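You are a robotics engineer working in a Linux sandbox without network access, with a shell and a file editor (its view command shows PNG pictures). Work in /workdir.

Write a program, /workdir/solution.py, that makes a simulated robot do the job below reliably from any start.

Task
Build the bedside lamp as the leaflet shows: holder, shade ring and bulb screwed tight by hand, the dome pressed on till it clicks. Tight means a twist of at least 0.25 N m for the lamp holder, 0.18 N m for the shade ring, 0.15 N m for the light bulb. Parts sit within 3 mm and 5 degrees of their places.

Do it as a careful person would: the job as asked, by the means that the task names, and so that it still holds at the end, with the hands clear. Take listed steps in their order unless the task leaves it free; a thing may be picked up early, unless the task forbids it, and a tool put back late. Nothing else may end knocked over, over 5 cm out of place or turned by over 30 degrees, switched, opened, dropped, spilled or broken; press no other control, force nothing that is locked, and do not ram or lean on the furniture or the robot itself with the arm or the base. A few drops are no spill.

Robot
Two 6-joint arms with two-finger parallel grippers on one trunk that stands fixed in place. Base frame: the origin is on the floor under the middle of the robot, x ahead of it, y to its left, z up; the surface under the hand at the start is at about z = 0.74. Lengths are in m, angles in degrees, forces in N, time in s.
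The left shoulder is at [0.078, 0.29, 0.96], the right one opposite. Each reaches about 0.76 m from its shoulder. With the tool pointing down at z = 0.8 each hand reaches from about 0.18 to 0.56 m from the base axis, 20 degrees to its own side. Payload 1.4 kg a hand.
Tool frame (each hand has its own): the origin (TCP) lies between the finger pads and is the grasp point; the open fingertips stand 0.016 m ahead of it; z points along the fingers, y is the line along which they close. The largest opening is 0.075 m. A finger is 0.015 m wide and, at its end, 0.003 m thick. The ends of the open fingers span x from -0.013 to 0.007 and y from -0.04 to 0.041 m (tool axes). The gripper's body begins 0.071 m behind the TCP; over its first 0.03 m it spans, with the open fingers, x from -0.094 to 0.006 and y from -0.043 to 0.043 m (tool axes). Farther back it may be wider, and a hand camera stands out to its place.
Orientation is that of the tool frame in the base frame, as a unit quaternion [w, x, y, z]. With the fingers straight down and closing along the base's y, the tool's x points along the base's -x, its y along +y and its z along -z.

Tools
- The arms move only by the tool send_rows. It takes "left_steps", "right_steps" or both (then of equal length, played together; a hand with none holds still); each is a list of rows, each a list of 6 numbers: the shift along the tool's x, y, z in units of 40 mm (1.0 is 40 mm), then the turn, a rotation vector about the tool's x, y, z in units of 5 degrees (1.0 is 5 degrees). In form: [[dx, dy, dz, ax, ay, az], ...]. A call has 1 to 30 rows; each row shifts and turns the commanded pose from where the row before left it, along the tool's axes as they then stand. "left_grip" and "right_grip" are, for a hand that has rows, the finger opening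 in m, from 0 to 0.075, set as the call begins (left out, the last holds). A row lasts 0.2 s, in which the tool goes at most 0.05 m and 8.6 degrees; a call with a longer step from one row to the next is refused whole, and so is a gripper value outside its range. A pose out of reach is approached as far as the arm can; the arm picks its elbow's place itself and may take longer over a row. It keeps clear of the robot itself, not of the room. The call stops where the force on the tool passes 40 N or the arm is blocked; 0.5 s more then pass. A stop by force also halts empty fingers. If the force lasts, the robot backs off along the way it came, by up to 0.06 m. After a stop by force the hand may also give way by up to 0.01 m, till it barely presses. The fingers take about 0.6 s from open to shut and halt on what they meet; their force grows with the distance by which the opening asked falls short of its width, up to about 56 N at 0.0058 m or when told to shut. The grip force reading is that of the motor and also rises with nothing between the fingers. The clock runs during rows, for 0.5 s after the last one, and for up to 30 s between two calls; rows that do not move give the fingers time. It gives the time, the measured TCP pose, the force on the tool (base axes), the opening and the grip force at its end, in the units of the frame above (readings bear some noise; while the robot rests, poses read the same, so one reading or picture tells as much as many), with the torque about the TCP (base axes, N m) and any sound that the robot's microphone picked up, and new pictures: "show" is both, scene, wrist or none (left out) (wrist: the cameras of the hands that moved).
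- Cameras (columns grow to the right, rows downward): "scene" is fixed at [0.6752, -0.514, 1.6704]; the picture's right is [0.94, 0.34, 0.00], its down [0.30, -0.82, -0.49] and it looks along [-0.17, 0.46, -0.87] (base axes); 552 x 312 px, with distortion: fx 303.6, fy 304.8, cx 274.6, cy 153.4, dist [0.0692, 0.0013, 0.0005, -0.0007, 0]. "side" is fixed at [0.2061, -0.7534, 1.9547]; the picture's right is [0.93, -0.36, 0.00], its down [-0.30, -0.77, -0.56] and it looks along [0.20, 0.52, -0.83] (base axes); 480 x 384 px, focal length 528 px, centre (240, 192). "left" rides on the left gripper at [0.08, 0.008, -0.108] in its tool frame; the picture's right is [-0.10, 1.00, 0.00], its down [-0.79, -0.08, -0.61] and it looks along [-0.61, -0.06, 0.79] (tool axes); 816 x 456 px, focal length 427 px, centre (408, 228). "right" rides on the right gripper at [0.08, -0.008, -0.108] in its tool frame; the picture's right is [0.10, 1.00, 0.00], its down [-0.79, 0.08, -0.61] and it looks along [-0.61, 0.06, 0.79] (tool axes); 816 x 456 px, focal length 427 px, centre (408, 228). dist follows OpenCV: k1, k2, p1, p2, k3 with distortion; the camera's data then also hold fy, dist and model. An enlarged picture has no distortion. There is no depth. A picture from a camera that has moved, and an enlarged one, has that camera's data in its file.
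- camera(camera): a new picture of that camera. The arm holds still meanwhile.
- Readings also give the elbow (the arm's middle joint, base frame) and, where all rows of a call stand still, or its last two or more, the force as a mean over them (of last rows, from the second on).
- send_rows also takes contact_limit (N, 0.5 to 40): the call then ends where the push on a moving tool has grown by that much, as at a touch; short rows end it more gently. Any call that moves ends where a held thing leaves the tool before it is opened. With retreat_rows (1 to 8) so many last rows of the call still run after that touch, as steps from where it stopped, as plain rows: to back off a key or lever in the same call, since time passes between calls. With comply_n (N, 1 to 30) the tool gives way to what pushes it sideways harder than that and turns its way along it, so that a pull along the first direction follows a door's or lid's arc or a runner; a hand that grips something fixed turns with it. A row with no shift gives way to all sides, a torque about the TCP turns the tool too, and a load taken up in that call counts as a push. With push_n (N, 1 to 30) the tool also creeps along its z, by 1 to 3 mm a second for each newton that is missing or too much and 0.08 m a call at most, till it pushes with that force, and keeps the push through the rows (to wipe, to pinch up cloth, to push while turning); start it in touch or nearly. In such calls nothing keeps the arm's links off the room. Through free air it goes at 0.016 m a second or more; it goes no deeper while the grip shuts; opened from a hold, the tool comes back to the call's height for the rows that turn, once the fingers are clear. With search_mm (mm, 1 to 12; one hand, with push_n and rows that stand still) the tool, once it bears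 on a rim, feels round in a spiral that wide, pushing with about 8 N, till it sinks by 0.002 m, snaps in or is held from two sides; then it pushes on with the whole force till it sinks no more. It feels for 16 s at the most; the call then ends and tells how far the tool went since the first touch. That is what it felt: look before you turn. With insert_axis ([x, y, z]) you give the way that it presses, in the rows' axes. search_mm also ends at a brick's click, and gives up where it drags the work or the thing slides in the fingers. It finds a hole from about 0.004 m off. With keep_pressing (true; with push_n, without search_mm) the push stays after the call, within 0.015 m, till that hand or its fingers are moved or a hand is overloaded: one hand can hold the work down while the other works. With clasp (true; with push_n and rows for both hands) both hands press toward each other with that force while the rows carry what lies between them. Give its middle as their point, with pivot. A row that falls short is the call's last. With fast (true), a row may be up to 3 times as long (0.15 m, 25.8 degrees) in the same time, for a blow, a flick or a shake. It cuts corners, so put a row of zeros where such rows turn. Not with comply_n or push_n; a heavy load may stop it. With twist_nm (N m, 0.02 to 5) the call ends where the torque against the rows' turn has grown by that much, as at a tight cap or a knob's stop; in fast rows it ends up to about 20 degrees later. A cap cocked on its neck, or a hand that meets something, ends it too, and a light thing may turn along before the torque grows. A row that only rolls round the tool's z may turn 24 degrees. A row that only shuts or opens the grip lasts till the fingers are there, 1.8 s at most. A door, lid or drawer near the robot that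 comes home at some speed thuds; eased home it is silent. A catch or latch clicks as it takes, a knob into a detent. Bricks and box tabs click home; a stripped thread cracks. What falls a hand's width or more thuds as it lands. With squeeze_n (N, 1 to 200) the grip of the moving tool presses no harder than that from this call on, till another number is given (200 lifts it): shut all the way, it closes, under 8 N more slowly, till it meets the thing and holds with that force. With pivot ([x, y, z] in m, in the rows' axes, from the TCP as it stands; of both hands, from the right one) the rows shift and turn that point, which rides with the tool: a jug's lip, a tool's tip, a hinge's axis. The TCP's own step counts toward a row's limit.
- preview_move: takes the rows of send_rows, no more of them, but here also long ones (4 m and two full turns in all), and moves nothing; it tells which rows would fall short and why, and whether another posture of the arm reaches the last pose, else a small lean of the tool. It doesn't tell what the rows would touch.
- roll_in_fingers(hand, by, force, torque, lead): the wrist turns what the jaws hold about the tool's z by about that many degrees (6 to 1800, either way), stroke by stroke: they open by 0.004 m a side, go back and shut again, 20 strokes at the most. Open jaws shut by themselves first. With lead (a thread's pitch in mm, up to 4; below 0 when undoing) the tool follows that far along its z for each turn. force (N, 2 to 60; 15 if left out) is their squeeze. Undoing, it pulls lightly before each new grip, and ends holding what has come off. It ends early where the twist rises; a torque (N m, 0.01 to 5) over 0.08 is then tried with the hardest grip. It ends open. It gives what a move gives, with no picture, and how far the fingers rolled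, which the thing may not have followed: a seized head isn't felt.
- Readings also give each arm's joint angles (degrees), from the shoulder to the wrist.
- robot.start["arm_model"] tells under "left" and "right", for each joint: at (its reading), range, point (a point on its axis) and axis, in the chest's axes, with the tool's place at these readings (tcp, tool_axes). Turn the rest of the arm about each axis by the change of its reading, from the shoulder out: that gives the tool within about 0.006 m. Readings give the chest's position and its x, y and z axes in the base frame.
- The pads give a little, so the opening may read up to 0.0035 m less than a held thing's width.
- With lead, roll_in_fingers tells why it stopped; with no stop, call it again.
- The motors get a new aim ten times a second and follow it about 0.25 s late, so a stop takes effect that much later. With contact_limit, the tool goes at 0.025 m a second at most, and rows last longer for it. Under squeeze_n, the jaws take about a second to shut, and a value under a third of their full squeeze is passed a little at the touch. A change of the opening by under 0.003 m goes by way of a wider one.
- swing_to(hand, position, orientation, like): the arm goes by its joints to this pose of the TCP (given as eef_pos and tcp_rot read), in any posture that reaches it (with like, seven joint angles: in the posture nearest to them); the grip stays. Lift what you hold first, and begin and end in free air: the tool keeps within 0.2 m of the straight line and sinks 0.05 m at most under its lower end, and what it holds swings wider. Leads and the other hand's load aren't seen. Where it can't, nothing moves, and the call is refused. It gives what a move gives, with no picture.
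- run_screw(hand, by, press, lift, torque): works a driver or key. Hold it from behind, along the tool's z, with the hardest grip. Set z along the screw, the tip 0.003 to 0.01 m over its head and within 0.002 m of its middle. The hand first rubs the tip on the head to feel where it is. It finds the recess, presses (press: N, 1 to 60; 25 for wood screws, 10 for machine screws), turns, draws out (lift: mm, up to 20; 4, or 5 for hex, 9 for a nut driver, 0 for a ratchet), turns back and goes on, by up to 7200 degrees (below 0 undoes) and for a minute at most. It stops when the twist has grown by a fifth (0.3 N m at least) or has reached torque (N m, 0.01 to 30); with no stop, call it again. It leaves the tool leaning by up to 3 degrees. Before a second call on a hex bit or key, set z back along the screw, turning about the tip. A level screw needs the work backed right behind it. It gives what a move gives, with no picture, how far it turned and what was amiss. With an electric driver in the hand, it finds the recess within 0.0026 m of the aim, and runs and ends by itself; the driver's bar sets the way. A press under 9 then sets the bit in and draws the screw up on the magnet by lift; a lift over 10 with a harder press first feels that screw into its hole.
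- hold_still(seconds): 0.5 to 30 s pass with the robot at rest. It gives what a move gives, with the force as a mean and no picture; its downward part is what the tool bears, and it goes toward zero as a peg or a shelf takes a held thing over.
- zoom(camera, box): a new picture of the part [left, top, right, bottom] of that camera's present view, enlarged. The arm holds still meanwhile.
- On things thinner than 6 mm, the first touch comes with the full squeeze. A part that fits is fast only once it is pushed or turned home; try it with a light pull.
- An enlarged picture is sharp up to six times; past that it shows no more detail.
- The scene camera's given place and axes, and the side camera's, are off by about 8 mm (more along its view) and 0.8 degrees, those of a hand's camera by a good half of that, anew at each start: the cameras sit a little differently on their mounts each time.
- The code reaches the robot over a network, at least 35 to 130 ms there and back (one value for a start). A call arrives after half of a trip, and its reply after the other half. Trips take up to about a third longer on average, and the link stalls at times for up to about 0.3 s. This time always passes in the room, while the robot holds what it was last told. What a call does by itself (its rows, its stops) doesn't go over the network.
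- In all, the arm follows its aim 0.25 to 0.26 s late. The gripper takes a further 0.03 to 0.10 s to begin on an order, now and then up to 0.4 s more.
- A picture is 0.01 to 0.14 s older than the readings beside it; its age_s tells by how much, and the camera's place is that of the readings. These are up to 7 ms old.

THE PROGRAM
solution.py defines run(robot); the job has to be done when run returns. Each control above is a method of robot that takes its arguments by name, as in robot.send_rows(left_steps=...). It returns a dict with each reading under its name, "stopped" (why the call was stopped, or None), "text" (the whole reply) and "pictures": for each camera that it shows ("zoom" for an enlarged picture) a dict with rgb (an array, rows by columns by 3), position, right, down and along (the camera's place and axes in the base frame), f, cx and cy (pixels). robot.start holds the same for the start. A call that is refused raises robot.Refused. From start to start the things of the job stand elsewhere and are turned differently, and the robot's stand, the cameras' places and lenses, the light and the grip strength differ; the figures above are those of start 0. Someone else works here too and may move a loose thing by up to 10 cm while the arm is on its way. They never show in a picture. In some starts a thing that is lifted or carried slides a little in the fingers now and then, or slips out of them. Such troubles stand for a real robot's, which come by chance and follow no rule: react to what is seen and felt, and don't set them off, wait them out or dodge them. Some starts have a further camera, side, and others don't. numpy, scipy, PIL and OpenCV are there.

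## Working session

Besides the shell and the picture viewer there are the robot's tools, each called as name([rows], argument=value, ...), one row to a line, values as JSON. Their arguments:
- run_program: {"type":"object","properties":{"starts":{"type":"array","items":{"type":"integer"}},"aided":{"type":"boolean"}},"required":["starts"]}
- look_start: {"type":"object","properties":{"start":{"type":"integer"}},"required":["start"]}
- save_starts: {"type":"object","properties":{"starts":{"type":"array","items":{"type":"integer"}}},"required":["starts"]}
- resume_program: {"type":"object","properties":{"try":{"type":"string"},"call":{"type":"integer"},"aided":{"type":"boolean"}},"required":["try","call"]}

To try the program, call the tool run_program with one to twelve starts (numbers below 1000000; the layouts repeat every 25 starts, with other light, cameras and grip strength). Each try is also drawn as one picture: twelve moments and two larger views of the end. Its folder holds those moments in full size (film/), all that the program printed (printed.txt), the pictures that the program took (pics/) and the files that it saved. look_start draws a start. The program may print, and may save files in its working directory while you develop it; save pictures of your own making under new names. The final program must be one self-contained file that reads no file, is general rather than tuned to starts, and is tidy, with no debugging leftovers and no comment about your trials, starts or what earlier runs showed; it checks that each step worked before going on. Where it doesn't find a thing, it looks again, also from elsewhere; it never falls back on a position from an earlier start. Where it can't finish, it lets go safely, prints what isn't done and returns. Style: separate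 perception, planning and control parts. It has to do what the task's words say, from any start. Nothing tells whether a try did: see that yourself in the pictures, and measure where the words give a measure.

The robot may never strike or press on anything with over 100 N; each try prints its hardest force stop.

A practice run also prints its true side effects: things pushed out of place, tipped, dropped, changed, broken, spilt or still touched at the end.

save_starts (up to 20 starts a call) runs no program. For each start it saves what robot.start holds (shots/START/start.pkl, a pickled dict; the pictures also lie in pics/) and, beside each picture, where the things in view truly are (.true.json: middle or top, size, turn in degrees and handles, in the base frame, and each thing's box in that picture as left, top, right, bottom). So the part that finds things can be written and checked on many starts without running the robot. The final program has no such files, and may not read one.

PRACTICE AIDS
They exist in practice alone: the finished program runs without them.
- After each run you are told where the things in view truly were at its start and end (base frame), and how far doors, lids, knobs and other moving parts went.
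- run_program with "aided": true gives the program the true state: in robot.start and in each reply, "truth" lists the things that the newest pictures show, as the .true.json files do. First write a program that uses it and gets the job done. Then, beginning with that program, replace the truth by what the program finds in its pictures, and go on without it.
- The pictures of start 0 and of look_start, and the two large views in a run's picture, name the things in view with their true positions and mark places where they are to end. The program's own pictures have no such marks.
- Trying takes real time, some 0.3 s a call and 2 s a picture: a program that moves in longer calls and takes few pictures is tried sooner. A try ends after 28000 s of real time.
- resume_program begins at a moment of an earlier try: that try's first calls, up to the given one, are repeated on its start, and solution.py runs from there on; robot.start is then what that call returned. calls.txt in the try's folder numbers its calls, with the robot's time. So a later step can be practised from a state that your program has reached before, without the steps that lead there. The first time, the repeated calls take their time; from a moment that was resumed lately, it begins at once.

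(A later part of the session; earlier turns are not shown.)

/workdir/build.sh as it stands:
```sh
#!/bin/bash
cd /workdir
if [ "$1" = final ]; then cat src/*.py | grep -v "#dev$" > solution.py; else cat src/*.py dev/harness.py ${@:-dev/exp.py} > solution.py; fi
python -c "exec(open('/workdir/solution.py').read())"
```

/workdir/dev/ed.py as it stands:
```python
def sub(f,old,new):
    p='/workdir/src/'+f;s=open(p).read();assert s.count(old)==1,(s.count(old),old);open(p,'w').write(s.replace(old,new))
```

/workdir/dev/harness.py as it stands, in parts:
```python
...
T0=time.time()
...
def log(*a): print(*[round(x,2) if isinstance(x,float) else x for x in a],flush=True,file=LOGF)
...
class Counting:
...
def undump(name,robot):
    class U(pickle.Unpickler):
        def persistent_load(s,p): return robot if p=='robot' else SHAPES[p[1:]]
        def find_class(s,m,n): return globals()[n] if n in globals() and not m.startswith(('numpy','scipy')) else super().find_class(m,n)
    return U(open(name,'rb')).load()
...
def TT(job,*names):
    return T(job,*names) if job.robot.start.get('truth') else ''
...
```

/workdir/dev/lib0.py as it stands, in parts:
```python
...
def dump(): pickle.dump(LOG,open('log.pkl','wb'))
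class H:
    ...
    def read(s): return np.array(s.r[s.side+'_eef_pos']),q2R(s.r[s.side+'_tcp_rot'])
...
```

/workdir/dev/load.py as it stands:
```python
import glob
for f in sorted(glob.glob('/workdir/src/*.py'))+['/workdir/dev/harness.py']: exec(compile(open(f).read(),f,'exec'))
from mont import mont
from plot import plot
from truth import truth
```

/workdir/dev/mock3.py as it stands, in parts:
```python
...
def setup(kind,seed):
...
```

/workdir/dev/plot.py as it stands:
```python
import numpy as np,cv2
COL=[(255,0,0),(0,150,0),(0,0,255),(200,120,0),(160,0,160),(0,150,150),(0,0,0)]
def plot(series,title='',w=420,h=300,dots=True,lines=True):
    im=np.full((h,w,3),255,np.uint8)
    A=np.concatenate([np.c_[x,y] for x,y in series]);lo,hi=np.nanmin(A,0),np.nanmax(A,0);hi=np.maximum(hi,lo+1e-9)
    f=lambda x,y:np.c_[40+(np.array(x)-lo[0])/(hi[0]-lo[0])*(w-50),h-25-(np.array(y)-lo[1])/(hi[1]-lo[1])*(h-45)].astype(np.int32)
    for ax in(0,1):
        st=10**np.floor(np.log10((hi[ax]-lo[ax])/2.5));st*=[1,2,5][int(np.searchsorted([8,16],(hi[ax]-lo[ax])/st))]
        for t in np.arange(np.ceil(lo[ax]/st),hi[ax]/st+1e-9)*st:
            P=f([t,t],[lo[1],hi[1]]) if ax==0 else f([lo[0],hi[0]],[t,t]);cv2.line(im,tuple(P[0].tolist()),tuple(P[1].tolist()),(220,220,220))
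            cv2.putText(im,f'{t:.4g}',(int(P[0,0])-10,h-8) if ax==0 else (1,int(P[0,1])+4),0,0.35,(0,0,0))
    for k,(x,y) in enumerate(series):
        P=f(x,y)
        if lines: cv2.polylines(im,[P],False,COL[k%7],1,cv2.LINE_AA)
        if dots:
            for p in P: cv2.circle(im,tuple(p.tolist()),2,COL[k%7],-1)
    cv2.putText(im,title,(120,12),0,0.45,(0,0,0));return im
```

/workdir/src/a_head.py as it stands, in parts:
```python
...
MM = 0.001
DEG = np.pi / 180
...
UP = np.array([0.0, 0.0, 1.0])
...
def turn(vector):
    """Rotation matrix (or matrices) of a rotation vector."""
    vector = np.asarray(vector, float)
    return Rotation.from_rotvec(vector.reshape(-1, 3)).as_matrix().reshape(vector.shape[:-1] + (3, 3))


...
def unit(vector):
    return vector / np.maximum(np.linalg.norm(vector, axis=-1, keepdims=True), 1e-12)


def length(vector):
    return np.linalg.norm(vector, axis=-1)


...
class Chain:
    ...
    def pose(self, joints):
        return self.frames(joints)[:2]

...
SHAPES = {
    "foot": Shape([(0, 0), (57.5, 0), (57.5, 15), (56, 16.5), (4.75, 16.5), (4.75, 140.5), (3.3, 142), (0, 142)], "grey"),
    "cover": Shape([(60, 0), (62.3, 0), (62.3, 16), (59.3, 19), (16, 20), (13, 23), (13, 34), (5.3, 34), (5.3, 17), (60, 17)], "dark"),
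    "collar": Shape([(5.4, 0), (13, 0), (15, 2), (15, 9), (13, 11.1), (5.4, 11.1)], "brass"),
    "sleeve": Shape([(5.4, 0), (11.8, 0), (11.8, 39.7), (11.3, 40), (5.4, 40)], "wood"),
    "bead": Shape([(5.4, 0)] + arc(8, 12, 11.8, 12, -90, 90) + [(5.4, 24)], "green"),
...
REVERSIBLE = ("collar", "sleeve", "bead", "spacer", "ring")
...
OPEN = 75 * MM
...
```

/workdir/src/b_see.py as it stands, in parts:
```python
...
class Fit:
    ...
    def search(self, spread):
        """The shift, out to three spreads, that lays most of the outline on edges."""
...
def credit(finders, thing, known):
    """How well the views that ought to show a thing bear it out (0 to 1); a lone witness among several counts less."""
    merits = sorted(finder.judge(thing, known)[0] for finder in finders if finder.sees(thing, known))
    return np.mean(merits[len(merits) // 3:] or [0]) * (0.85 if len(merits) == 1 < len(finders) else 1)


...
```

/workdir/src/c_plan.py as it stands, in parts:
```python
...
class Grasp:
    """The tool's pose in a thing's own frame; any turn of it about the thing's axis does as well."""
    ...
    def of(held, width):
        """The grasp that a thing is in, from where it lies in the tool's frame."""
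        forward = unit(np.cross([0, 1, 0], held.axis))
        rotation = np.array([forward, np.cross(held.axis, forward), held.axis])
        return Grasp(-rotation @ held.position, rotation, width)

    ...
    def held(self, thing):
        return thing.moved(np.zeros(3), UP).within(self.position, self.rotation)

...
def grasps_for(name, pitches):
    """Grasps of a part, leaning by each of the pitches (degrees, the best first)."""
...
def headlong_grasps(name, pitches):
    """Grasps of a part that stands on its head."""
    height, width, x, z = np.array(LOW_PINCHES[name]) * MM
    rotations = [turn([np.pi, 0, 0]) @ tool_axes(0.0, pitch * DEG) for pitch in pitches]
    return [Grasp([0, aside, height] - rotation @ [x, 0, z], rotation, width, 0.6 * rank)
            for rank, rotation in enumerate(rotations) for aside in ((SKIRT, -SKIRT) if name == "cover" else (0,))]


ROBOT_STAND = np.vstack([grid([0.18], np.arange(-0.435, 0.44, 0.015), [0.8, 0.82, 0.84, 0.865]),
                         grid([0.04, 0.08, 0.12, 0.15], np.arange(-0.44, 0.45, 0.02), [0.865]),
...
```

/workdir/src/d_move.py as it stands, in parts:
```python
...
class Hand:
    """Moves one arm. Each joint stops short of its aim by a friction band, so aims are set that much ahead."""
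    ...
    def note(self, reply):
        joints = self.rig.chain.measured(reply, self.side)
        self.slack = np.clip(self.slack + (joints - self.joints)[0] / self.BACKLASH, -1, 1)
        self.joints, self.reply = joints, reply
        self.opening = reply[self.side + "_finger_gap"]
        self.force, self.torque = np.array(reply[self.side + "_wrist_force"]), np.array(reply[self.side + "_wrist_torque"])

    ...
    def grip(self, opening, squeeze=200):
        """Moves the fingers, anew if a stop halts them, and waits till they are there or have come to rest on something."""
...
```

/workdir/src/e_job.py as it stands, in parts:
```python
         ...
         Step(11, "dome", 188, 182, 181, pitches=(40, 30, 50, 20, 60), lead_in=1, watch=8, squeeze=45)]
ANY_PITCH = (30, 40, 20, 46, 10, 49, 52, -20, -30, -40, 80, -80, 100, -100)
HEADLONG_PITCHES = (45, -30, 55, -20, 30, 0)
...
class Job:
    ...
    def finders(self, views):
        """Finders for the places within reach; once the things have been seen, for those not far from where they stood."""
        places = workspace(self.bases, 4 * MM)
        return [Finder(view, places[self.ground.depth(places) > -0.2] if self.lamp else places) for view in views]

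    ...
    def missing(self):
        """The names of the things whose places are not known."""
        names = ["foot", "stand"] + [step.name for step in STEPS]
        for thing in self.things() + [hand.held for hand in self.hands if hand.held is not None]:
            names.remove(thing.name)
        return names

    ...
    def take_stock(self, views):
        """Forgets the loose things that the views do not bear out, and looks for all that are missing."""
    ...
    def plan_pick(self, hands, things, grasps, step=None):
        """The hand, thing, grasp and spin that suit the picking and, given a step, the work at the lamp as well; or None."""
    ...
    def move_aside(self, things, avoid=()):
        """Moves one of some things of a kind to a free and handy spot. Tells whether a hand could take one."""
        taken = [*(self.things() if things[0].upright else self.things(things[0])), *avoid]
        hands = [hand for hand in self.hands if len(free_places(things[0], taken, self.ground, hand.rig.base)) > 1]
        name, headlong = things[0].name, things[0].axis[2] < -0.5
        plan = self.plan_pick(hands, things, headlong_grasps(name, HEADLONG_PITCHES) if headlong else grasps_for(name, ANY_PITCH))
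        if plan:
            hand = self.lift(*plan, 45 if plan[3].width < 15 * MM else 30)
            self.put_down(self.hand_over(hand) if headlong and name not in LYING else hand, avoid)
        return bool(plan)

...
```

```bash
cd /workdir; export OMP_NUM_THREADS=1; (python dev/mock3.py sleeve/lie 0:30 > /tmp/s1.txt 2>&1 &  python dev/mock3.py collar/on,bead/on,spacer/on,collar/up,bead/up,spacer/up 0:12 > /tmp/s2.txt 2>&1; wait); cat /tmp/s1.txt /tmp/s2.txt | cut -c1-150
```

```text
sleeve/lie 0 lay 21 at [513. -51.] rel [101.  30.] yaw 6 - - FAIL no sleeve is found that a hand can take [] 2s
sleeve/lie 1 lay 11 at [558.  84.] rel [103. 164.] yaw 162 R58 OK 2s
sleeve/lie 2 lay 20 at [ 453. -174.] rel [ 91. -60.] yaw 33 - R80 R58 OK 5s
sleeve/lie 3 lay 20 at [ 441. -177.] rel [ 79. -63.] yaw 30 - R80 R58 OK 5s
sleeve/lie 4 lay 18 at [515. 163.] rel [116.  71.] yaw 29 - L100 L52 OK 5s
sleeve/lie 5 lay 16 at [251.  29.] rel [-156.  -79.] yaw 103 L58 OK 2s
sleeve/lie 6 lay 11 at [358. -19.] rel [-97.  61.] yaw 135 R52 OK 2s
sleeve/lie 7 lay 23 at [554. -89.] rel [ 123. -141.] yaw 81 L58 OK 2s
sleeve/lie 8 lay 17 at [321. 203.] rel [-122.  157.] yaw 104 L52 OK 2s
sleeve/lie 9 lay 10 at [ 385. -150.] rel [-51. -95.] yaw 100 - R80 R58 OK 5s
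sleeve/lie 10 lay 19 at [ 561. -155.] rel [ 86. -45.] yaw 54 - R80 R52 OK 5s
sleeve/lie 11 lay 3 at [514. -44.] rel [87. 19.] yaw 25 - - FAIL no sleeve is found that a hand can take [] 3s
sleeve/lie 12 lay 15 at [469. 297.] rel [ 47. 187.] yaw 65 L58 OK 2s
sleeve/lie 13 lay 22 at [ 578. -162.] rel [ 149. -103.] yaw 94 - R80 R58 OK 5s
sleeve/lie 14 lay 3 at [ 451. -177.] rel [  24. -114.] yaw 130 - R80 R58 OK 5s
sleeve/lie 15 lay 23 at [300. 169.] rel [-131.  118.] yaw 16 L46 OK 2s
sleeve/lie 16 lay 13 at [569.  51.] rel [100.  77.] yaw 125 - - FAIL no sleeve is found that a hand can take [] 3s
sleeve/lie 17 lay 18 at [333.  28.] rel [-66. -63.] yaw 133 R52 OK 2s
sleeve/lie 18 lay 22 at [367.  92.] rel [-63. 151.] yaw 30 L52 OK 2s
sleeve/lie 19 lay 14 at [342. 195.] rel [-65. 179.] yaw 22 L58 OK 2s
sleeve/lie 20 lay 22 at [515.  39.] rel [86. 98.] yaw 8 - L80 L46 OK 5s
sleeve/lie 21 lay 7 at [ 446. -162.] rel [  38. -144.] yaw 32 - - L30 - R80 R52 OK 14s
sleeve/lie 22 lay 19 at [554. -54.] rel [78. 56.] yaw 55 - - FAIL no sleeve is found that a hand can take [] 2s
sleeve/lie 23 lay 0 at [579. -87.] rel [148. -47.] yaw 73 - - R37 - - FAIL no sleeve is found that a hand can take [] 7s
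sleeve/lie 24 lay 9 at [ 323. -128.] rel [-157.   44.] yaw 159 - R80 R58 OK 5s
sleeve/lie 25 lay 12 at [544.  69.] rel [114. 129.] yaw 81 L58 OK 2s
sleeve/lie 26 lay 21 at [502. -35.] rel [89. 46.] yaw 77 L52 OK 2s
sleeve/lie 27 lay 0 at [504.  43.] rel [73. 83.] yaw 116 R58 OK 2s
sleeve/lie 28 lay 16 at [519. -40.] rel [ 112. -148.] yaw 12 - - R30 - R80 R49 OK 10s
sleeve/lie 29 lay 23 at [312. -12.] rel [-120.  -64.] yaw 95 R58 OK 2s
    !! gap left collar slide close_in 1.6
collar/on 0 lay 21 at [444. -72.] rel [32.  9.] yaw 6 L58 OK 2s
collar/on 1 lay 11 at [483. -34.] rel [29. 45.] yaw 162 L52 OK 2s
collar/on 2 lay 20 at [ 391. -133.] rel [ 28. -19.] yaw 33 R49 OK 2s
collar/on 3 lay 20 at [ 387. -134.] rel [ 25. -20.] yaw 30 R49 OK 2s
collar/on 4 lay 18 at [433. 112.] rel [34. 21.] yaw 29 L52 OK 2s
collar/on 5 lay 16 at [363.  86.] rel [-44. -22.] yaw 103 R49 OK 2s
collar/on 6 lay 11 at [425. -61.] rel [-30.  19.] yaw 135 L49 OK 2s
collar/on 7 lay 23 at [466.  13.] rel [ 34. -39.] yaw 81 R40 OK 2s
collar/on 8 lay 17 at [409.  89.] rel [-33.  43.] yaw 104 L30 OK 2s
collar/on 9 lay 10 at [420. -85.] rel [-16. -30.] yaw 100 R52 OK 2s
collar/on 10 lay 19 at [ 503. -124.] rel [ 28. -15.] yaw 54 - - FAIL no collar is found that a hand can take [] 3s
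collar/on 11 lay 3 at [408. -98.] rel [-19. -35.] yaw 10 R49 OK 2s
bead/on 0 lay 21 at [461. -76.] rel [49.  5.] yaw 38 R0 OK 2s
bead/on 1 lay 11 at [483. -34.] rel [29. 45.] yaw 162 L30 OK 2s
    !! gap right bead slide settle 2.0
bead/on 2 lay 20 at [ 379. -154.] rel [ 16. -40.] yaw 68 R40 OK 2s
    !! gap right bead slide reach_for 1.7
bead/on 3 lay 20 at [ 330. -131.] rel [-33. -17.] yaw 155 R49 OK 2s
bead/on 4 lay 18 at [433. 112.] rel [34. 21.] yaw 29 L49 OK 2s
bead/on 5 lay 16 at [363.  86.] rel [-44. -22.] yaw 103 R30 OK 2s
bead/on 6 lay 11 at [425. -61.] rel [-30.  19.] yaw 135 L40 OK 2s
bead/on 7 lay 23 at [466.  13.] rel [ 34. -39.] yaw 81 R40 OK 2s
bead/on 8 lay 17 at [409.  89.] rel [-33.  43.] yaw 104 L30 OK 2s
bead/on 9 lay 10 at [482. -50.] rel [46.  6.] yaw 130 R0 OK 2s
bead/on 10 lay 19 at [499. -77.] rel [23. 33.] yaw 68 L49 OK 2s
bead/on 11 lay 3 at [408. -98.] rel [-19. -35.] yaw 10 R40 OK 2s
spacer/on 0 lay 21 at [461. -76.] rel [49.  5.] yaw 38 L52 OK 2s
spacer/on 1 lay 11 at [483. -34.] rel [29. 45.] yaw 162 L49 OK 2s
spacer/on 2 lay 20 at [ 379. -154.] rel [ 16. -40.] yaw 68 R46 OK 2s
spacer/on 3 lay 20 at [ 330. -131.] rel [-33. -17.] yaw 155 R49 OK 2s
spacer/on 4 lay 18 at [433. 112.] rel [34. 21.] yaw 29 L52 OK 2s
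spacer/on 5 lay 16 at [363.  86.] rel [-44. -22.] yaw 103 R30 OK 2s
spacer/on 6 lay 11 at [ 440. -132.] rel [-15. -52.] yaw 63 R30 OK 2s
spacer/on 7 lay 23 at [466.  13.] rel [ 34. -39.] yaw 81 R30 OK 2s
spacer/on 8 lay 17 at [409.  89.] rel [-33.  43.] yaw 104 L30 OK 2s
    !! gap left spacer slide close_in 1.6
spacer/on 9 lay 10 at [482. -50.] rel [46.  6.] yaw 130 L58 OK 2s
spacer/on 10 lay 19 at [499. -77.] rel [23. 33.] yaw 68 L52 OK 2s
spacer/on 11 lay 3 at [408. -98.] rel [-19. -35.] yaw 10 R49 OK 2s
collar/up 0 lay 21 at [513. -51.] rel [101.  30.] yaw 6 R30 OK 2s
collar/up 1 lay 11 at [558.  84.] rel [103. 164.] yaw 162 L30 OK 2s
collar/up 2 lay 20 at [ 453. -174.] rel [ 91. -60.] yaw 33 R30 OK 2s
collar/up 3 lay 20 at [ 441. -177.] rel [ 79. -63.] yaw 30 R30 OK 2s
collar/up 4 lay 18 at [515. 163.] rel [116.  71.] yaw 29 L30 OK 1s
collar/up 5 lay 16 at [251.  29.] rel [-156.  -79.] yaw 103 R30 OK 2s
collar/up 6 lay 11 at [358. -19.] rel [-97.  61.] yaw 135 R30 OK 2s
collar/up 7 lay 23 at [554. -89.] rel [ 123. -141.] yaw 81 R30 OK 2s
collar/up 8 lay 17 at [321. 203.] rel [-122.  157.] yaw 104 R30 OK 2s
collar/up 9 lay 10 at [ 385. -150.] rel [-51. -95.] yaw 100 R30 OK 2s
collar/up 10 lay 19 at [ 561. -155.] rel [ 86. -45.] yaw 54 R30 OK 2s
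collar/up 11 lay 3 at [514. -44.] rel [87. 19.] yaw 25 L30 OK 2s
bead/up 0 lay 21 at [513. -51.] rel [101.  30.] yaw 6 L30 OK 2s
bead/up 1 lay 11 at [558.  84.] rel [103. 164.] yaw 162 L30 OK 1s
bead/up 2 lay 20 at [ 453. -174.] rel [ 91. -60.] yaw 33 R30 OK 2s
bead/up 3 lay 20 at [ 441. -177.] rel [ 79. -63.] yaw 30 R30 OK 2s
bead/up 4 lay 18 at [515. 163.] rel [116.  71.] yaw 29 L30 OK 1s
bead/up 5 lay 16 at [251.  29.] rel [-156.  -79.] yaw 103 R30 OK 2s
bead/up 6 lay 11 at [358. -19.] rel [-97.  61.] yaw 135 R30 OK 2s
bead/up 7 lay 23 at [554. -89.] rel [ 123. -141.] yaw 81 R30 OK 2s
bead/up 8 lay 17 at [321. 203.] rel [-122.  157.] yaw 104 R30 OK 2s
bead/up 9 lay 10 at [ 385. -150.] rel [-51. -95.] yaw 100 R30 OK 2s
bead/up 10 lay 19 at [ 561. -155.] rel [ 86. -45.] yaw 54 R30 OK 2s
bead/up 11 lay 3 at [514. -44.] rel [87. 19.] yaw 25 R30 OK 2s
spacer/up 0 lay 21 at [513. -51.] rel [101.  30.] yaw 6 L30 OK 2s
spacer/up 1 lay 11 at [558.  84.] rel [103. 164.] yaw 162 L30 OK 2s
spacer/up 2 lay 20 at [ 453. -174.] rel [ 91. -60.] yaw 33 R30 OK 2s
spacer/up 3 lay 20 at [ 441. -177.] rel [ 79. -63.] yaw 30 R30 OK 2s
spacer/up 4 lay 18 at [515. 163.] rel [116.  71.] yaw 29 L30 OK 2s
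spacer/up 5 lay 16 at [251.  29.] rel [-156.  -79.] yaw 103 L30 OK 2s
spacer/up 6 lay 11 at [358. -19.] rel [-97.  61.] yaw 135 L30 OK 2s
spacer/up 7 lay 23 at [554. -89.] rel [ 123. -141.] yaw 81 R30 OK 2s
spacer/up 8 lay 17 at [321. 203.] rel [-122.  157.] yaw 104 R30 OK 2s
spacer/up 9 lay 10 at [ 385. -150.] rel [-51. -95.] yaw 100 R30 OK 2s
spacer/up 10 lay 19 at [ 561. -155.] rel [ 86. -45.] yaw 54 R20 OK 2s
spacer/up 11 lay 3 at [514. -44.] rel [87. 19.] yaw 25 - - FAIL no spacer is found that a hand can take [] 3s
```

```bash
cd /workdir; python - <<'EOF'
exec(open('/workdir/dev/ed.py').read())
sub('c_plan.py','''ROBOT_STAND = np''','''def endwise_grasps(name):
    """The grasp of a lying part by its two ends, if it has flat ones."""
    height, rotation = SHAPES[name].height, turn([np.pi / 2, 0, 0])
    return [Grasp(UP * height / 2 - rotation @ [0, 0, 9 * MM], rotation, height, 9.0)] * (name in REVERSIBLE)


ROBOT_STAND = np''')
sub('c_plan.py','''forward = unit(np.cross([0, 1, 0], held.axis))''','''forward = unit(np.cross([0, 1, 1e-6], held.axis))''')
sub('e_job.py','''        plan = self.plan_pick(hands, things, headlong_grasps(name, HEADLONG_PITCHES) if headlong else grasps_for(name, ANY_PITCH))
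''','''        grasps = headlong_grasps(name, HEADLONG_PITCHES) if headlong else grasps_for(name, ANY_PITCH) + endwise_grasps(name)
        plan = self.plan_pick(hands, things, grasps)
''')
sub('e_job.py','''49, 52, -20, -30, -40, 80, -80, 100, -100)''','''49, 52, 66, 80, -80, 100, -100, -20, -30, -40)''')
EOF
export OMP_NUM_THREADS=1; (python dev/mock3.py sleeve/lie 0,11,16,22,23,21,28 > /tmp/s1.txt 2>&1;python dev/mock3.py sleeve/onlie 0:12 >> /tmp/s1.txt 2>&1 &  python dev/mock3.py cover/head,cover/up 0:12 > /tmp/s2.txt 2>&1; wait); cat /tmp/s1.txt /tmp/s2.txt | cut -c1-170
```

```text
sleeve/lie 0 lay 21 at [513. -51.] rel [101.  30.] yaw 6 - L90 L58 OK 6s
sleeve/lie 11 lay 3 at [514. -44.] rel [87. 19.] yaw 25 - - FAIL no sleeve is found that a hand can take [] 3s
sleeve/lie 16 lay 13 at [569.  51.] rel [100.  77.] yaw 125 - - FAIL no sleeve is found that a hand can take [] 3s
sleeve/lie 22 lay 19 at [554. -54.] rel [78. 56.] yaw 55 - - FAIL no sleeve is found that a hand can take [] 3s
sleeve/lie 23 lay 0 at [579. -87.] rel [148. -47.] yaw 73 - - R37 - - FAIL no sleeve is found that a hand can take [] 8s
sleeve/lie 21 lay 7 at [ 446. -162.] rel [  38. -144.] yaw 32 - R90 R58 OK 5s
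sleeve/lie 28 lay 16 at [519. -40.] rel [ 112. -148.] yaw 12 - L90 L52 OK 5s
sleeve/onlie 0 lay 21 at [461. -76.] rel [49.  5.] yaw 38 - R90 R58 OK 7s
sleeve/onlie 1 lay 11 at [483. -34.] rel [29. 45.] yaw 162 R52 OK 2s
sleeve/onlie 2 lay 20 at [ 391. -133.] rel [ 28. -19.] yaw 33 - R90 R58 OK 7s
sleeve/onlie 3 lay 20 at [ 387. -134.] rel [ 25. -20.] yaw 30 - R90 R58 OK 7s
sleeve/onlie 4 lay 18 at [433. 112.] rel [34. 21.] yaw 29 - - FAIL no sleeve is found that a hand can take [] 5s
sleeve/onlie 5 lay 16 at [363.  86.] rel [-44. -22.] yaw 103 L58 OK 2s
sleeve/onlie 6 lay 11 at [ 440. -132.] rel [-15. -52.] yaw 63 - R90 R58 OK 8s
sleeve/onlie 7 lay 23 at [466.  13.] rel [ 34. -39.] yaw 81 - - FAIL no sleeve is found that a hand can take [] 5s
sleeve/onlie 8 lay 17 at [409.  89.] rel [-33.  43.] yaw 104 L52 OK 2s
sleeve/onlie 9 lay 10 at [482. -50.] rel [46.  6.] yaw 130 - - FAIL no sleeve is found that a hand can take [] 4s
sleeve/onlie 10 lay 19 at [ 503. -124.] rel [ 28. -15.] yaw 54 - - FAIL no sleeve is found that a hand can take [] 4s
sleeve/onlie 11 lay 3 at [408. -98.] rel [-19. -35.] yaw 10 L52 OK 2s
cover/head 0 lay 21 at [ 618. -163.] rel [175.  19.] yaw 38 - R135 R44 OK 6s
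cover/head 1 lay 11 at [698. 123.] rel [103. 164.] yaw 162 - L135 FAIL there is no room to put the cover down ['move_aside', 'put_down'] 4s
cover/head 2 lay 20 at [ 418. -251.] rel [  56. -137.] yaw 68 - R135 R44 OK 7s
cover/head 3 lay 20 at [ 441. -177.] rel [ 79. -63.] yaw 30 - L135 R44 OK 7s
cover/head 4 lay 18 at [515. 163.] rel [116.  71.] yaw 29 - L135 L44 OK 7s
cover/head 5 lay 16 at [654.  99.] rel [197.   0.] yaw 124 - L135 FAIL there is no room to put the cover down ['move_aside', 'put_down'] 5s
cover/head 6 lay 11 at [698.  55.] rel [103.  95.] yaw 132 - L135 FAIL there is no room to put the cover down ['move_aside', 'put_down'] 5s
cover/head 7 lay 23 at [554. -89.] rel [ 123. -141.] yaw 81 - R135 L44 OK 6s
cover/head 8 lay 17 at [321. 203.] rel [-122.  157.] yaw 104 - R135 R44 OK 7s
cover/head 9 lay 10 at [597. -36.] rel [162.  20.] yaw 130 - R135 L44 OK 6s
cover/head 10 lay 19 at [319. -82.] rel [-177.   29.] yaw 164 - L135 R44 OK 6s
cover/head 11 lay 3 at [539. -64.] rel [81. 30.] yaw 44 - L135 R44 OK 6s
cover/up 0 lay 21 at [ 618. -163.] rel [175.  19.] yaw 38 R44 OK 1s
cover/up 1 lay 11 at [698. 123.] rel [103. 164.] yaw 162 L50 OK 1s
cover/up 2 lay 20 at [ 418. -251.] rel [  56. -137.] yaw 68 R44 OK 1s
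cover/up 3 lay 20 at [ 255. -170.] rel [-107.  -55.] yaw 155 L44 OK 1s
cover/up 4 lay 18 at [515. 163.] rel [116.  71.] yaw 29 L44 OK 1s
cover/up 5 lay 16 at [654.  99.] rel [197.   0.] yaw 124 L44 OK 1s
cover/up 6 lay 11 at [698.  55.] rel [103.  95.] yaw 132 L50 OK 1s
cover/up 7 lay 23 at [554. -89.] rel [ 123. -141.] yaw 81 R44 OK 1s
cover/up 8 lay 17 at [321. 203.] rel [-122.  157.] yaw 104 R44 OK 1s
cover/up 9 lay 10 at [555.   3.] rel [119.  59.] yaw 2 L44 OK 1s
cover/up 10 lay 19 at [319. -82.] rel [-177.   29.] yaw 164 L44 OK 1s
cover/up 11 lay 3 at [576. -16.] rel [118.  78.] yaw 74 L44 OK 1s
```

```bash
cd /workdir; cat > /tmp/t4.py <<'EOF'
import sys;sys.argv=['','lib']
exec(open('/workdir/dev/mock3.py').read())
for kind,seed in (('sleeve/lie',11),('sleeve/lie',16),('sleeve/lie',22),('sleeve/lie',23),('spacer/up',11),('collar/on',10),('sleeve/onlie',4),('sleeve/onlie',7),('sleeve/onlie',9),('sleeve/onlie',10)):
    job,t,k,s,yaw=setup(kind,seed)
    print(kind,seed,[(o.name,np.round((o.middle-t.middle)[:2]*1000)) for o in job.loose if 0<length(o.middle-t.middle)<0.16])
    G=grasps_for(t.name,ANY_PITCH)+endwise_grasps(t.name)
    def ok(G): 
        r=job.plan_pick(job.hands,[t],G);return job.note[-1]
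    fine=grasps_for(t.name,range(0,110,4))
    print('   fine pitches',ok(fine))
    Grasp.opening=property(lambda s:min(s.width+10*MM,OPEN));print('   narrow',ok(G));Grasp.opening=property(lambda s:min(s.width+22*MM,OPEN))
    loose=job.loose;job.loose=[t];print('   alone',ok(G));lamp=job.lamp;job.lamp=[];print('   no lamp',ok(G))
EOF
OMP_NUM_THREADS=1 python /tmp/t4.py
```

```text
sleeve/lie 11 [('spacer', array([-20., 104.]))]
   fine pitches none
   narrow none
   alone none
   no lamp L52
sleeve/lie 16 [('bead', array([-54.,  32.])), ('collar', array([82., 64.]))]
   fine pitches none
   narrow none
   alone none
   no lamp R90
sleeve/lie 22 [('bead', array([-16., 115.])), ('spacer', array([-93.,  44.]))]
   fine pitches none
   narrow none
   alone none
   no lamp L90
sleeve/lie 23 [('shade', array([ 65., -59.])), ('ring', array([-85., -38.]))]
   fine pitches none
   narrow none
   alone none
   no lamp R90
spacer/up 11 []
   fine pitches none
   narrow none
   alone none
   no lamp R30
collar/on 10 [('spacer', array([-42., 114.])), ('holder', array([-80., -70.])), ('ring', array([   4., -132.]))]
   fine pitches none
   narrow none
   alone none
   no lamp R30
sleeve/onlie 4 [('collar', array([-125.,   45.]))]
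   fine pitches none
   narrow none
   alone none
   no lamp L46
sleeve/onlie 7 [('spacer', array([-116.,  -38.]))]
   fine pitches none
   narrow none
   alone R40
   no lamp L40
sleeve/onlie 9 [('collar', array([ 78., 134.]))]
   fine pitches none
   narrow none
   alone none
   no lamp R46
sleeve/onlie 10 [('spacer', array([-42., 114.])), ('holder', array([-80., -70.])), ('ring', array([   4., -132.]))]
   fine pitches none
   narrow none
   alone none
   no lamp L66
```

```bash
cd /workdir; cat > dev/exp_drop.py <<'EOF'
START=int(os.getcwd().split('start')[-1]) if '/runs/' in os.getcwd() else 0
RNG=np.random.default_rng(START)
DROP={'cover':1,'collar':2,'sleeve':1,'bead':2,'spacer':2}
MAXT=16
JOB=[None]
real_play=Hand.play
def play(self,aims,**o):
    names=[];f=sys._getframe(1)
    while f: names.append(f.f_code.co_name);f=f.f_back
    if self.held is not None and DROP.get(self.held.name) and names[:4]==['follow','travel','goto','lead_in'] and len(aims)>8:
        DROP[self.held.name]-=1;k=int(min(RNG.integers(9,15),len(aims)-5));name=self.held.name
        real_play(self,aims[:k]);log('DROPPING',name,k,len(aims),self.load.position*1000,'lamp',JOB[0].lamp[0].position*1000)
        real_play(self,aims[k:k+1],grip=min(self.opening+0.014,OPEN));self.grip(0,20)
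        log('DROPPED',TT(JOB[0],name));self.aim,self.lead,self.command=self.joints,np.zeros(6),self.rig.chain.pose(self.joints);self.unsure=True
        return 'simulated'
    return real_play(self,aims,**o)
Hand.play=play
_end=endwise_grasps
def endwise_grasps(name):
    G=_end(name)
    for g in G: g.cost=-5
    return G
_perform=Job.perform
def perform(self,step):
    JOB[0]=self
    if step.number==7: raise SystemExit('early part done')
    _perform(self,step)
Job.perform=perform
real_run=run
def run(robot):
    robot=Counting(robot)
    try: real_run(robot)
    except SystemExit as e: print(e)
    finally: log('real',time.time()-T0,'cpu',time.process_time(),robot.spent)
EOF
cat > dev/tumb.py <<'EOF'
exec(open('/workdir/dev/load.py').read())
import sys,glob,re
def load(f):
    v,things=undump(f,None);v.image=cv2.GaussianBlur(v.rgb.astype(np.float32),(0,0),0.7)+12;return v,things
VERBOSE=len(os.environ.get('V',''))>0
def snap(*a): pass
def stock_errors(job): return ''
def batches(d):
    fs=sorted(glob.glob(d+'/v*_stock.pkl'),key=lambda f:int(re.search(r'/v(\d+)_',f).group(1)));out=[[]];last=None
    for f in fs:
        n=int(re.search(r'/v(\d+)_',f).group(1))
        if last and n!=last+1: out.append([])
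        out[-1].append(f);last=n
    return out
if __name__=='__main__':
  for arg in sys.argv[1:]:
    d,j,b=arg.split(':');d='runs/'+d
    job=undump(f'{d}/job{j}.pkl',None);views=[load(f)[0] for f in batches(d)[int(b)]]
    for v in views:
        if v.rig: v.rig=[h.rig for h in job.hands if h.side==v.rig.side][0]
    miss=job.missing();old=list(job.things());t=time.time();job.take_stock(views)
    new=[t for t in job.loose if t not in old]
    F=job.finders(views)
    print(arg,'was missing',miss,'%.0fs'%(time.time()-t),[(t.name,t.middle*1000,round(np.arccos(t.axis[2])/DEG,1),round(t.lowest*1000,1),round(credit(F,t,job.things(t)),2)) for t in new],[l.strip() for l in open(d+'/log.txt') if l.startswith('DROPPED')][-1:])
    dump(job,'/tmp/tumb_%s.pkl'%d[-3:])
EOF
./build.sh dev/exp_drop.py
```

```text
(no output)
```

run_program(starts=[206,208,210,213,215,219], aided=true)

```text
start 206: the program ran to its end; ended at 2005 s after 963 calls; force stops 0; side effects: lamp bead on the floor; lamp bead was dropped, not set down; lamp cover was dropped, not set down; lamp collar0 was dropped, not set down; lamp collar1 was dropped, not set down; picture: runs/053_start206/film.png
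truly, at the start (base frame, m): lamp foot middle [0.6, 0.012, 0.811], turned 93.0 degrees; foot cover middle [0.431, 0.029, 0.757], turned -53.0 degrees; brass collar middle [0.492, 0.228, 0.745], turned 92.0 degrees; wooden sleeve middle [0.589, 0.229, 0.76], turned 71.0 degrees; green bead middle [0.336, 0.22, 0.752], turned 99.0 degrees; brass collar middle [0.3, -0.036, 0.745], turned 133.0 degrees; dark spacer middle [0.589, -0.096, 0.745], turned 168.0 degrees; lamp shade middle [0.57, -0.234, 0.76], turned -94.0 degrees; lamp holder middle [0.388, -0.124, 0.762], turned -45.0 degrees; shade ring middle [0.384, -0.225, 0.748], turned 42.0 degrees; light bulb middle [0.296, -0.285, 0.778], turned -91.0 degrees; opal dome middle [0.476, -0.441, 0.778], turned -56.0 degrees; bulb stand middle [0.283, -0.324, 0.751], turned -115.0 degrees
truly, at the end (base frame, m): lamp foot middle [0.453, -0.037, 0.811], turned 107.0 degrees; foot cover middle [0.453, -0.037, 0.759], turned -129.0 degrees; brass collar middle [0.472, 0.003, 0.767], turned 66.0 degrees; wooden sleeve middle [0.453, -0.036, 0.807], turned -32.0 degrees; green bead middle [-1.28, 2.128, 0.012], turned -36.0 degrees; brass collar middle [0.452, -0.037, 0.781], turned -177.0 degrees; dark spacer middle [0.589, -0.096, 0.745], turned 168.0 degrees; lamp shade middle [0.57, -0.234, 0.76], turned -94.0 degrees; lamp holder middle [0.388, -0.124, 0.762], turned -45.0 degrees; shade ring middle [0.389, -0.232, 0.748], turned 42.0 degrees; light bulb middle [0.296, -0.285, 0.778], turned -91.0 degrees; opal dome middle [0.476, -0.441, 0.778], turned -56.0 degrees; bulb stand middle [0.283, -0.324, 0.751], turned -115.0 degrees
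Step 1 (cover): the cover is not where it was.
Step 1 (cover): the left arm did not get there, simulated.
Step 1 (cover): the cover is not where it was.
Step 2 (collar): the left arm did not get there, simulated.
Step 2 (collar): the left arm did not get there, simulated.
Step 3 (sleeve): the left arm did not get there, simulated.
Step 4 (bead): the right arm did not get there, simulated.
Step 4 (bead): the left arm did not get there, simulated.
Step 4 (bead): no bead is found that a hand can take.
Step 4 (bead): no bead is found that a hand can take.
Step 4 (bead): no bead is found that a hand can take.
Not done: bead, collar, spacer, holder, shade, ring, bulb, dome.

start 208: the program ran to its end; ended at 1059 s after 478 calls; force stops 0; side effects: lamp cover was dropped, not set down; lamp collar1 was dropped, not set down; lamp collar0 was dropped, not set down; picture: runs/053_start208/film.png
truly, at the start (base frame, m): lamp foot middle [0.64, -0.125, 0.811], turned 106.0 degrees; foot cover middle [0.418, 0.114, 0.757], turned -125.0 degrees; brass collar middle [0.649, 0.081, 0.745], turned -46.0 degrees; wooden sleeve middle [0.532, -0.149, 0.76], turned 40.0 degrees; green bead middle [0.526, 0.267, 0.752], turned 113.0 degrees; brass collar middle [0.344, -0.087, 0.745], turned 37.0 degrees; dark spacer middle [0.569, 0.096, 0.745], turned -116.0 degrees; lamp shade middle [0.607, -0.366, 0.76], turned 86.0 degrees; lamp holder middle [0.44, -0.138, 0.762], turned -130.0 degrees; shade ring middle [0.478, -0.221, 0.748], turned -86.0 degrees; light bulb middle [0.338, -0.278, 0.778], turned 20.0 degrees; opal dome middle [0.397, -0.553, 0.778], turned 111.0 degrees; bulb stand middle [0.347, -0.324, 0.751], turned -89.0 degrees
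truly, at the end (base frame, m): lamp foot middle [0.423, -0.034, 0.811], turned 120.0 degrees; foot cover middle [0.423, -0.034, 0.759], turned 0.0 degrees; brass collar middle [0.449, -0.03, 0.774], turned -91.0 degrees; wooden sleeve middle [0.532, -0.149, 0.76], turned 40.0 degrees; green bead middle [0.526, 0.267, 0.752], turned 113.0 degrees; brass collar middle [0.403, -0.045, 0.775], turned 41.0 degrees; dark spacer middle [0.569, 0.096, 0.745], turned -116.0 degrees; lamp shade middle [0.607, -0.366, 0.76], turned 86.0 degrees; lamp holder middle [0.44, -0.138, 0.762], turned -130.0 degrees; shade ring middle [0.478, -0.221, 0.748], turned -86.0 degrees; light bulb middle [0.338, -0.278, 0.778], turned 20.0 degrees; opal dome middle [0.397, -0.553, 0.778], turned 111.0 degrees; bulb stand middle [0.347, -0.324, 0.751], turned -89.0 degrees
Step 1 (cover): the left arm did not get there, simulated.
Step 2 (collar): the right arm did not get there, simulated.
Step 2 (collar): the left arm did not get there, simulated.
Step 2 (collar): no collar is found that a hand can take.
Step 2 (collar): no collar is found that a hand can take.
Step 2 (collar): no collar is found that a hand can take.
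Not done: collar, sleeve, bead, collar, spacer, holder, shade, ring, bulb, dome.

start 210: the program ran to its end; ended at 1682 s after 798 calls; force stops 0; side effects: lamp collar0 was dropped, not set down; lamp collar1 was dropped, not set down; lamp cover was dropped, not set down; lamp bead was dropped, not set down; picture: runs/053_start210/film.png
truly, at the start (base frame, m): lamp foot middle [0.516, -0.117, 0.811], turned 1.0 degrees; foot cover middle [0.396, 0.144, 0.757], turned -40.0 degrees; brass collar middle [0.583, 0.259, 0.745], turned 142.0 degrees; wooden sleeve middle [0.522, 0.216, 0.76], turned -122.0 degrees; green bead middle [0.709, 0.12, 0.752], turned 93.0 degrees; brass collar middle [0.56, 0.084, 0.745], turned 64.0 degrees; dark spacer middle [0.662, 0.016, 0.745], turned 152.0 degrees; lamp shade middle [0.643, -0.288, 0.76], turned -78.0 degrees; lamp holder middle [0.384, -0.21, 0.762], turned -88.0 degrees; shade ring middle [0.474, -0.259, 0.748], turned -167.0 degrees; light bulb middle [0.373, -0.456, 0.778], turned 76.0 degrees; opal dome middle [0.525, -0.533, 0.778], turned -161.0 degrees; bulb stand middle [0.395, -0.32, 0.751], turned -90.0 degrees
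truly, at the end (base frame, m): lamp foot middle [0.429, -0.07, 0.811], turned -2.0 degrees; foot cover middle [0.429, -0.07, 0.759], turned -80.0 degrees; brass collar middle [0.429, -0.07, 0.856], turned 97.0 degrees; wooden sleeve middle [0.428, -0.07, 0.807], turned -149.0 degrees; green bead middle [0.428, -0.07, 0.839], turned 159.0 degrees; brass collar middle [0.429, -0.07, 0.781], turned 26.0 degrees; dark spacer middle [0.778, -0.065, 0.762], turned -9.0 degrees; lamp shade middle [0.643, -0.288, 0.76], turned -78.0 degrees; lamp holder middle [0.384, -0.21, 0.762], turned -88.0 degrees; shade ring middle [0.474, -0.259, 0.748], turned -167.0 degrees; light bulb middle [0.373, -0.456, 0.778], turned 76.0 degrees; opal dome middle [0.525, -0.533, 0.778], turned -161.0 degrees; bulb stand middle [0.395, -0.32, 0.751], turned -90.0 degrees
Step 1 (cover): the right arm did not get there, simulated.
Step 2 (collar): the left arm did not get there, simulated.
Step 3 (sleeve): the left arm did not get there, simulated.
Step 4 (bead): the left arm did not get there, simulated.
Step 4 (bead): the left arm did not get there, simulated.
Step 5 (collar): the left arm did not get there, simulated.
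Step 6 (spacer): the left arm did not get there, simulated.
Step 6 (spacer): the right arm did not get there, simulated.
Step 6 (spacer): no spacer is found that a hand can take.
Step 6 (spacer): no spacer is found that a hand can take.
Step 6 (spacer): no spacer is found that a hand can take.
Not done: spacer, holder, shade, ring, bulb, dome.

start 213: the program ran to its end; ended at 1681 s after 856 calls; force stops 0; side effects: lamp bead was dropped, not set down; lamp collar0 was dropped, not set down; picture: runs/053_start213/film.png
truly, at the start (base frame, m): lamp foot middle [0.571, -0.048, 0.811], turned -96.0 degrees; foot cover middle [0.702, 0.263, 0.757], turned -32.0 degrees; brass collar middle [0.434, -0.012, 0.745], turned -7.0 degrees; wooden sleeve middle [0.501, 0.209, 0.76], turned 112.0 degrees; green bead middle [0.515, 0.083, 0.752], turned -169.0 degrees; brass collar middle [0.651, 0.115, 0.745], turned 65.0 degrees; dark spacer middle [0.528, 0.271, 0.745], turned -149.0 degrees; lamp shade middle [0.707, -0.245, 0.76], turned 20.0 degrees; lamp holder middle [0.437, -0.187, 0.762], turned -134.0 degrees; shade ring middle [0.535, -0.213, 0.748], turned -104.0 degrees; light bulb middle [0.525, -0.325, 0.778], turned 175.0 degrees; opal dome middle [0.502, -0.439, 0.778], turned 4.0 degrees; bulb stand middle [0.445, -0.27, 0.751], turned -90.0 degrees
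truly, at the end (base frame, m): lamp foot middle [0.469, -0.061, 0.811], turned -82.0 degrees; foot cover middle [0.469, -0.061, 0.759], turned -74.0 degrees; brass collar middle [0.469, -0.061, 0.781], turned 32.0 degrees; wooden sleeve middle [0.469, -0.061, 0.807], turned -44.0 degrees; green bead middle [0.469, -0.062, 0.839], turned 90.0 degrees; brass collar middle [0.469, -0.061, 0.856], turned 40.0 degrees; dark spacer middle [0.469, -0.061, 0.867], turned -127.0 degrees; lamp shade middle [0.707, -0.245, 0.76], turned 20.0 degrees; lamp holder middle [0.437, -0.187, 0.762], turned -134.0 degrees; shade ring middle [0.535, -0.213, 0.748], turned -104.0 degrees; light bulb middle [0.525, -0.325, 0.778], turned 175.0 degrees; opal dome middle [0.502, -0.439, 0.778], turned 4.0 degrees; bulb stand middle [0.445, -0.27, 0.751], turned -90.0 degrees
Step 1 (cover): the left arm did not get there, simulated.
Step 2 (collar): the right arm did not get there, simulated.
Step 2 (collar): the right arm did not get there, simulated.
Step 3 (sleeve): the left arm did not get there, simulated.
Step 4 (bead): the left arm did not get there, simulated.
Step 4 (bead): the right arm did not get there, simulated.
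Step 6 (spacer): the left arm did not get there, simulated.
Step 6 (spacer): the left arm did not get there, simulated.
early part done

start 215: the program ran to its end; ended at 2257 s after 1062 calls; force stops 0; side effects: lamp collar0 was dropped, not set down; lamp bead was dropped, not set down; lamp cover was dropped, not set down; lamp collar1 was dropped, not set down; picture: runs/053_start215/film.png
truly, at the start (base frame, m): lamp foot middle [0.533, 0.191, 0.811], turned -101.0 degrees; foot cover middle [0.247, 0.027, 0.757], turned 100.0 degrees; brass collar middle [0.425, -0.043, 0.745], turned 55.0 degrees; wooden sleeve middle [0.452, 0.293, 0.76], turned 145.0 degrees; green bead middle [0.32, 0.147, 0.752], turned -106.0 degrees; brass collar middle [0.533, 0.058, 0.745], turned -20.0 degrees; dark spacer middle [0.357, 0.025, 0.745], turned -4.0 degrees; lamp shade middle [0.431, -0.172, 0.76], turned 0.0 degrees; lamp holder middle [0.279, -0.12, 0.762], turned 84.0 degrees; shade ring middle [0.381, -0.328, 0.748], turned -116.0 degrees; light bulb middle [0.268, -0.202, 0.778], turned 117.0 degrees; opal dome middle [0.385, -0.491, 0.778], turned -71.0 degrees; bulb stand middle [0.245, -0.32, 0.751], turned -90.0 degrees; leaflet middle [0.689, -0.117, 0.873], turned -91.0 degrees
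truly, at the end (base frame, m): lamp foot middle [0.41, 0.068, 0.811], turned -105.0 degrees; foot cover middle [0.41, 0.069, 0.759], turned -148.0 degrees; brass collar middle [0.41, 0.068, 0.781], turned 102.0 degrees; wooden sleeve middle [0.41, 0.068, 0.807], turned 161.0 degrees; green bead middle [0.41, 0.069, 0.839], turned 80.0 degrees; brass collar middle [0.41, 0.069, 0.856], turned -92.0 degrees; dark spacer middle [0.409, 0.068, 0.867], turned -8.0 degrees; lamp shade middle [0.431, -0.172, 0.76], turned 0.0 degrees; lamp holder middle [0.279, -0.12, 0.762], turned 84.0 degrees; shade ring middle [0.381, -0.328, 0.748], turned -116.0 degrees; light bulb middle [0.268, -0.202, 0.778], turned 117.0 degrees; opal dome middle [0.385, -0.491, 0.778], turned -71.0 degrees; bulb stand middle [0.245, -0.32, 0.751], turned -90.0 degrees; leaflet middle [0.693, -0.12, 0.873], turned -92.0 degrees
Step 1 (cover): the cover is not where it was.
Step 1 (cover): the left arm did not get there, simulated.
Step 2 (collar): the left arm did not get there, simulated.
Step 2 (collar): the left arm did not get there, simulated.
Step 3 (sleeve): the left arm did not get there, simulated.
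Step 4 (bead): the right arm did not get there, simulated.
Step 4 (bead): the left arm did not get there, simulated.
Step 5 (collar): no collar is found that a hand can take.
Step 6 (spacer): the right arm did not get there, simulated.
Step 6 (spacer): the left arm did not get there, simulated.
Step 6 (spacer): no spacer is found that a hand can take.
early part done

start 219: the program ran to its end; ended at 1470 s after 665 calls; force stops 0; side effects: lamp collar0 was dropped, not set down; lamp collar1 was dropped, not set down; lamp cover was dropped, not set down; picture: runs/053_start219/film.png
truly, at the start (base frame, m): lamp foot middle [0.576, -0.092, 0.811], turned -88.0 degrees; foot cover middle [0.346, 0.111, 0.757], turned -75.0 degrees; brass collar middle [0.407, -0.102, 0.745], turned 92.0 degrees; wooden sleeve middle [0.459, 0.134, 0.76], turned -161.0 degrees; green bead middle [0.538, 0.061, 0.752], turned 67.0 degrees; brass collar middle [0.623, 0.274, 0.745], turned -59.0 degrees; dark spacer middle [0.461, -0.01, 0.745], turned 4.0 degrees; lamp shade middle [0.661, -0.364, 0.76], turned 105.0 degrees; lamp holder middle [0.423, -0.194, 0.762], turned -75.0 degrees; shade ring middle [0.507, -0.256, 0.748], turned -123.0 degrees; light bulb middle [0.299, -0.372, 0.778], turned 17.0 degrees; opal dome middle [0.468, -0.438, 0.778], turned -92.0 degrees; bulb stand middle [0.345, -0.27, 0.751], turned -90.0 degrees
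truly, at the end (base frame, m): lamp foot middle [0.499, -0.111, 0.811], turned -101.0 degrees; foot cover middle [0.498, -0.111, 0.759], turned -96.0 degrees; brass collar middle [0.471, -0.11, 0.767], turned 107.0 degrees; wooden sleeve middle [0.664, -0.195, 0.752], turned 130.0 degrees; green bead middle [0.538, 0.061, 0.752], turned 67.0 degrees; brass collar middle [0.498, -0.111, 0.781], turned -105.0 degrees; dark spacer middle [0.461, -0.01, 0.745], turned 4.0 degrees; lamp shade middle [0.661, -0.364, 0.76], turned 105.0 degrees; lamp holder middle [0.423, -0.194, 0.762], turned -75.0 degrees; shade ring middle [0.507, -0.256, 0.748], turned -123.0 degrees; light bulb middle [0.299, -0.372, 0.778], turned 17.0 degrees; opal dome middle [0.468, -0.438, 0.778], turned -92.0 degrees; bulb stand middle [0.345, -0.27, 0.751], turned -90.0 degrees
Step 1 (cover): the right arm did not get there, simulated.
Step 1 (cover): the cover is not where it was.
Step 1 (cover): the cover is not where it was.
Step 2 (collar): the right arm did not get there, simulated.
Step 2 (collar): the left arm did not get there, simulated.
Step 3 (sleeve): the right arm did not get there, simulated.
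Step 3 (sleeve): no sleeve is found that a hand can take.
Step 3 (sleeve): no sleeve is found that a hand can take.
Step 3 (sleeve): no sleeve is found that a hand can take.
Step 3 (sleeve): no sleeve is found that a hand can take.
Not done: sleeve, bead, collar, spacer, holder, shade, ring, bulb, dome.
```

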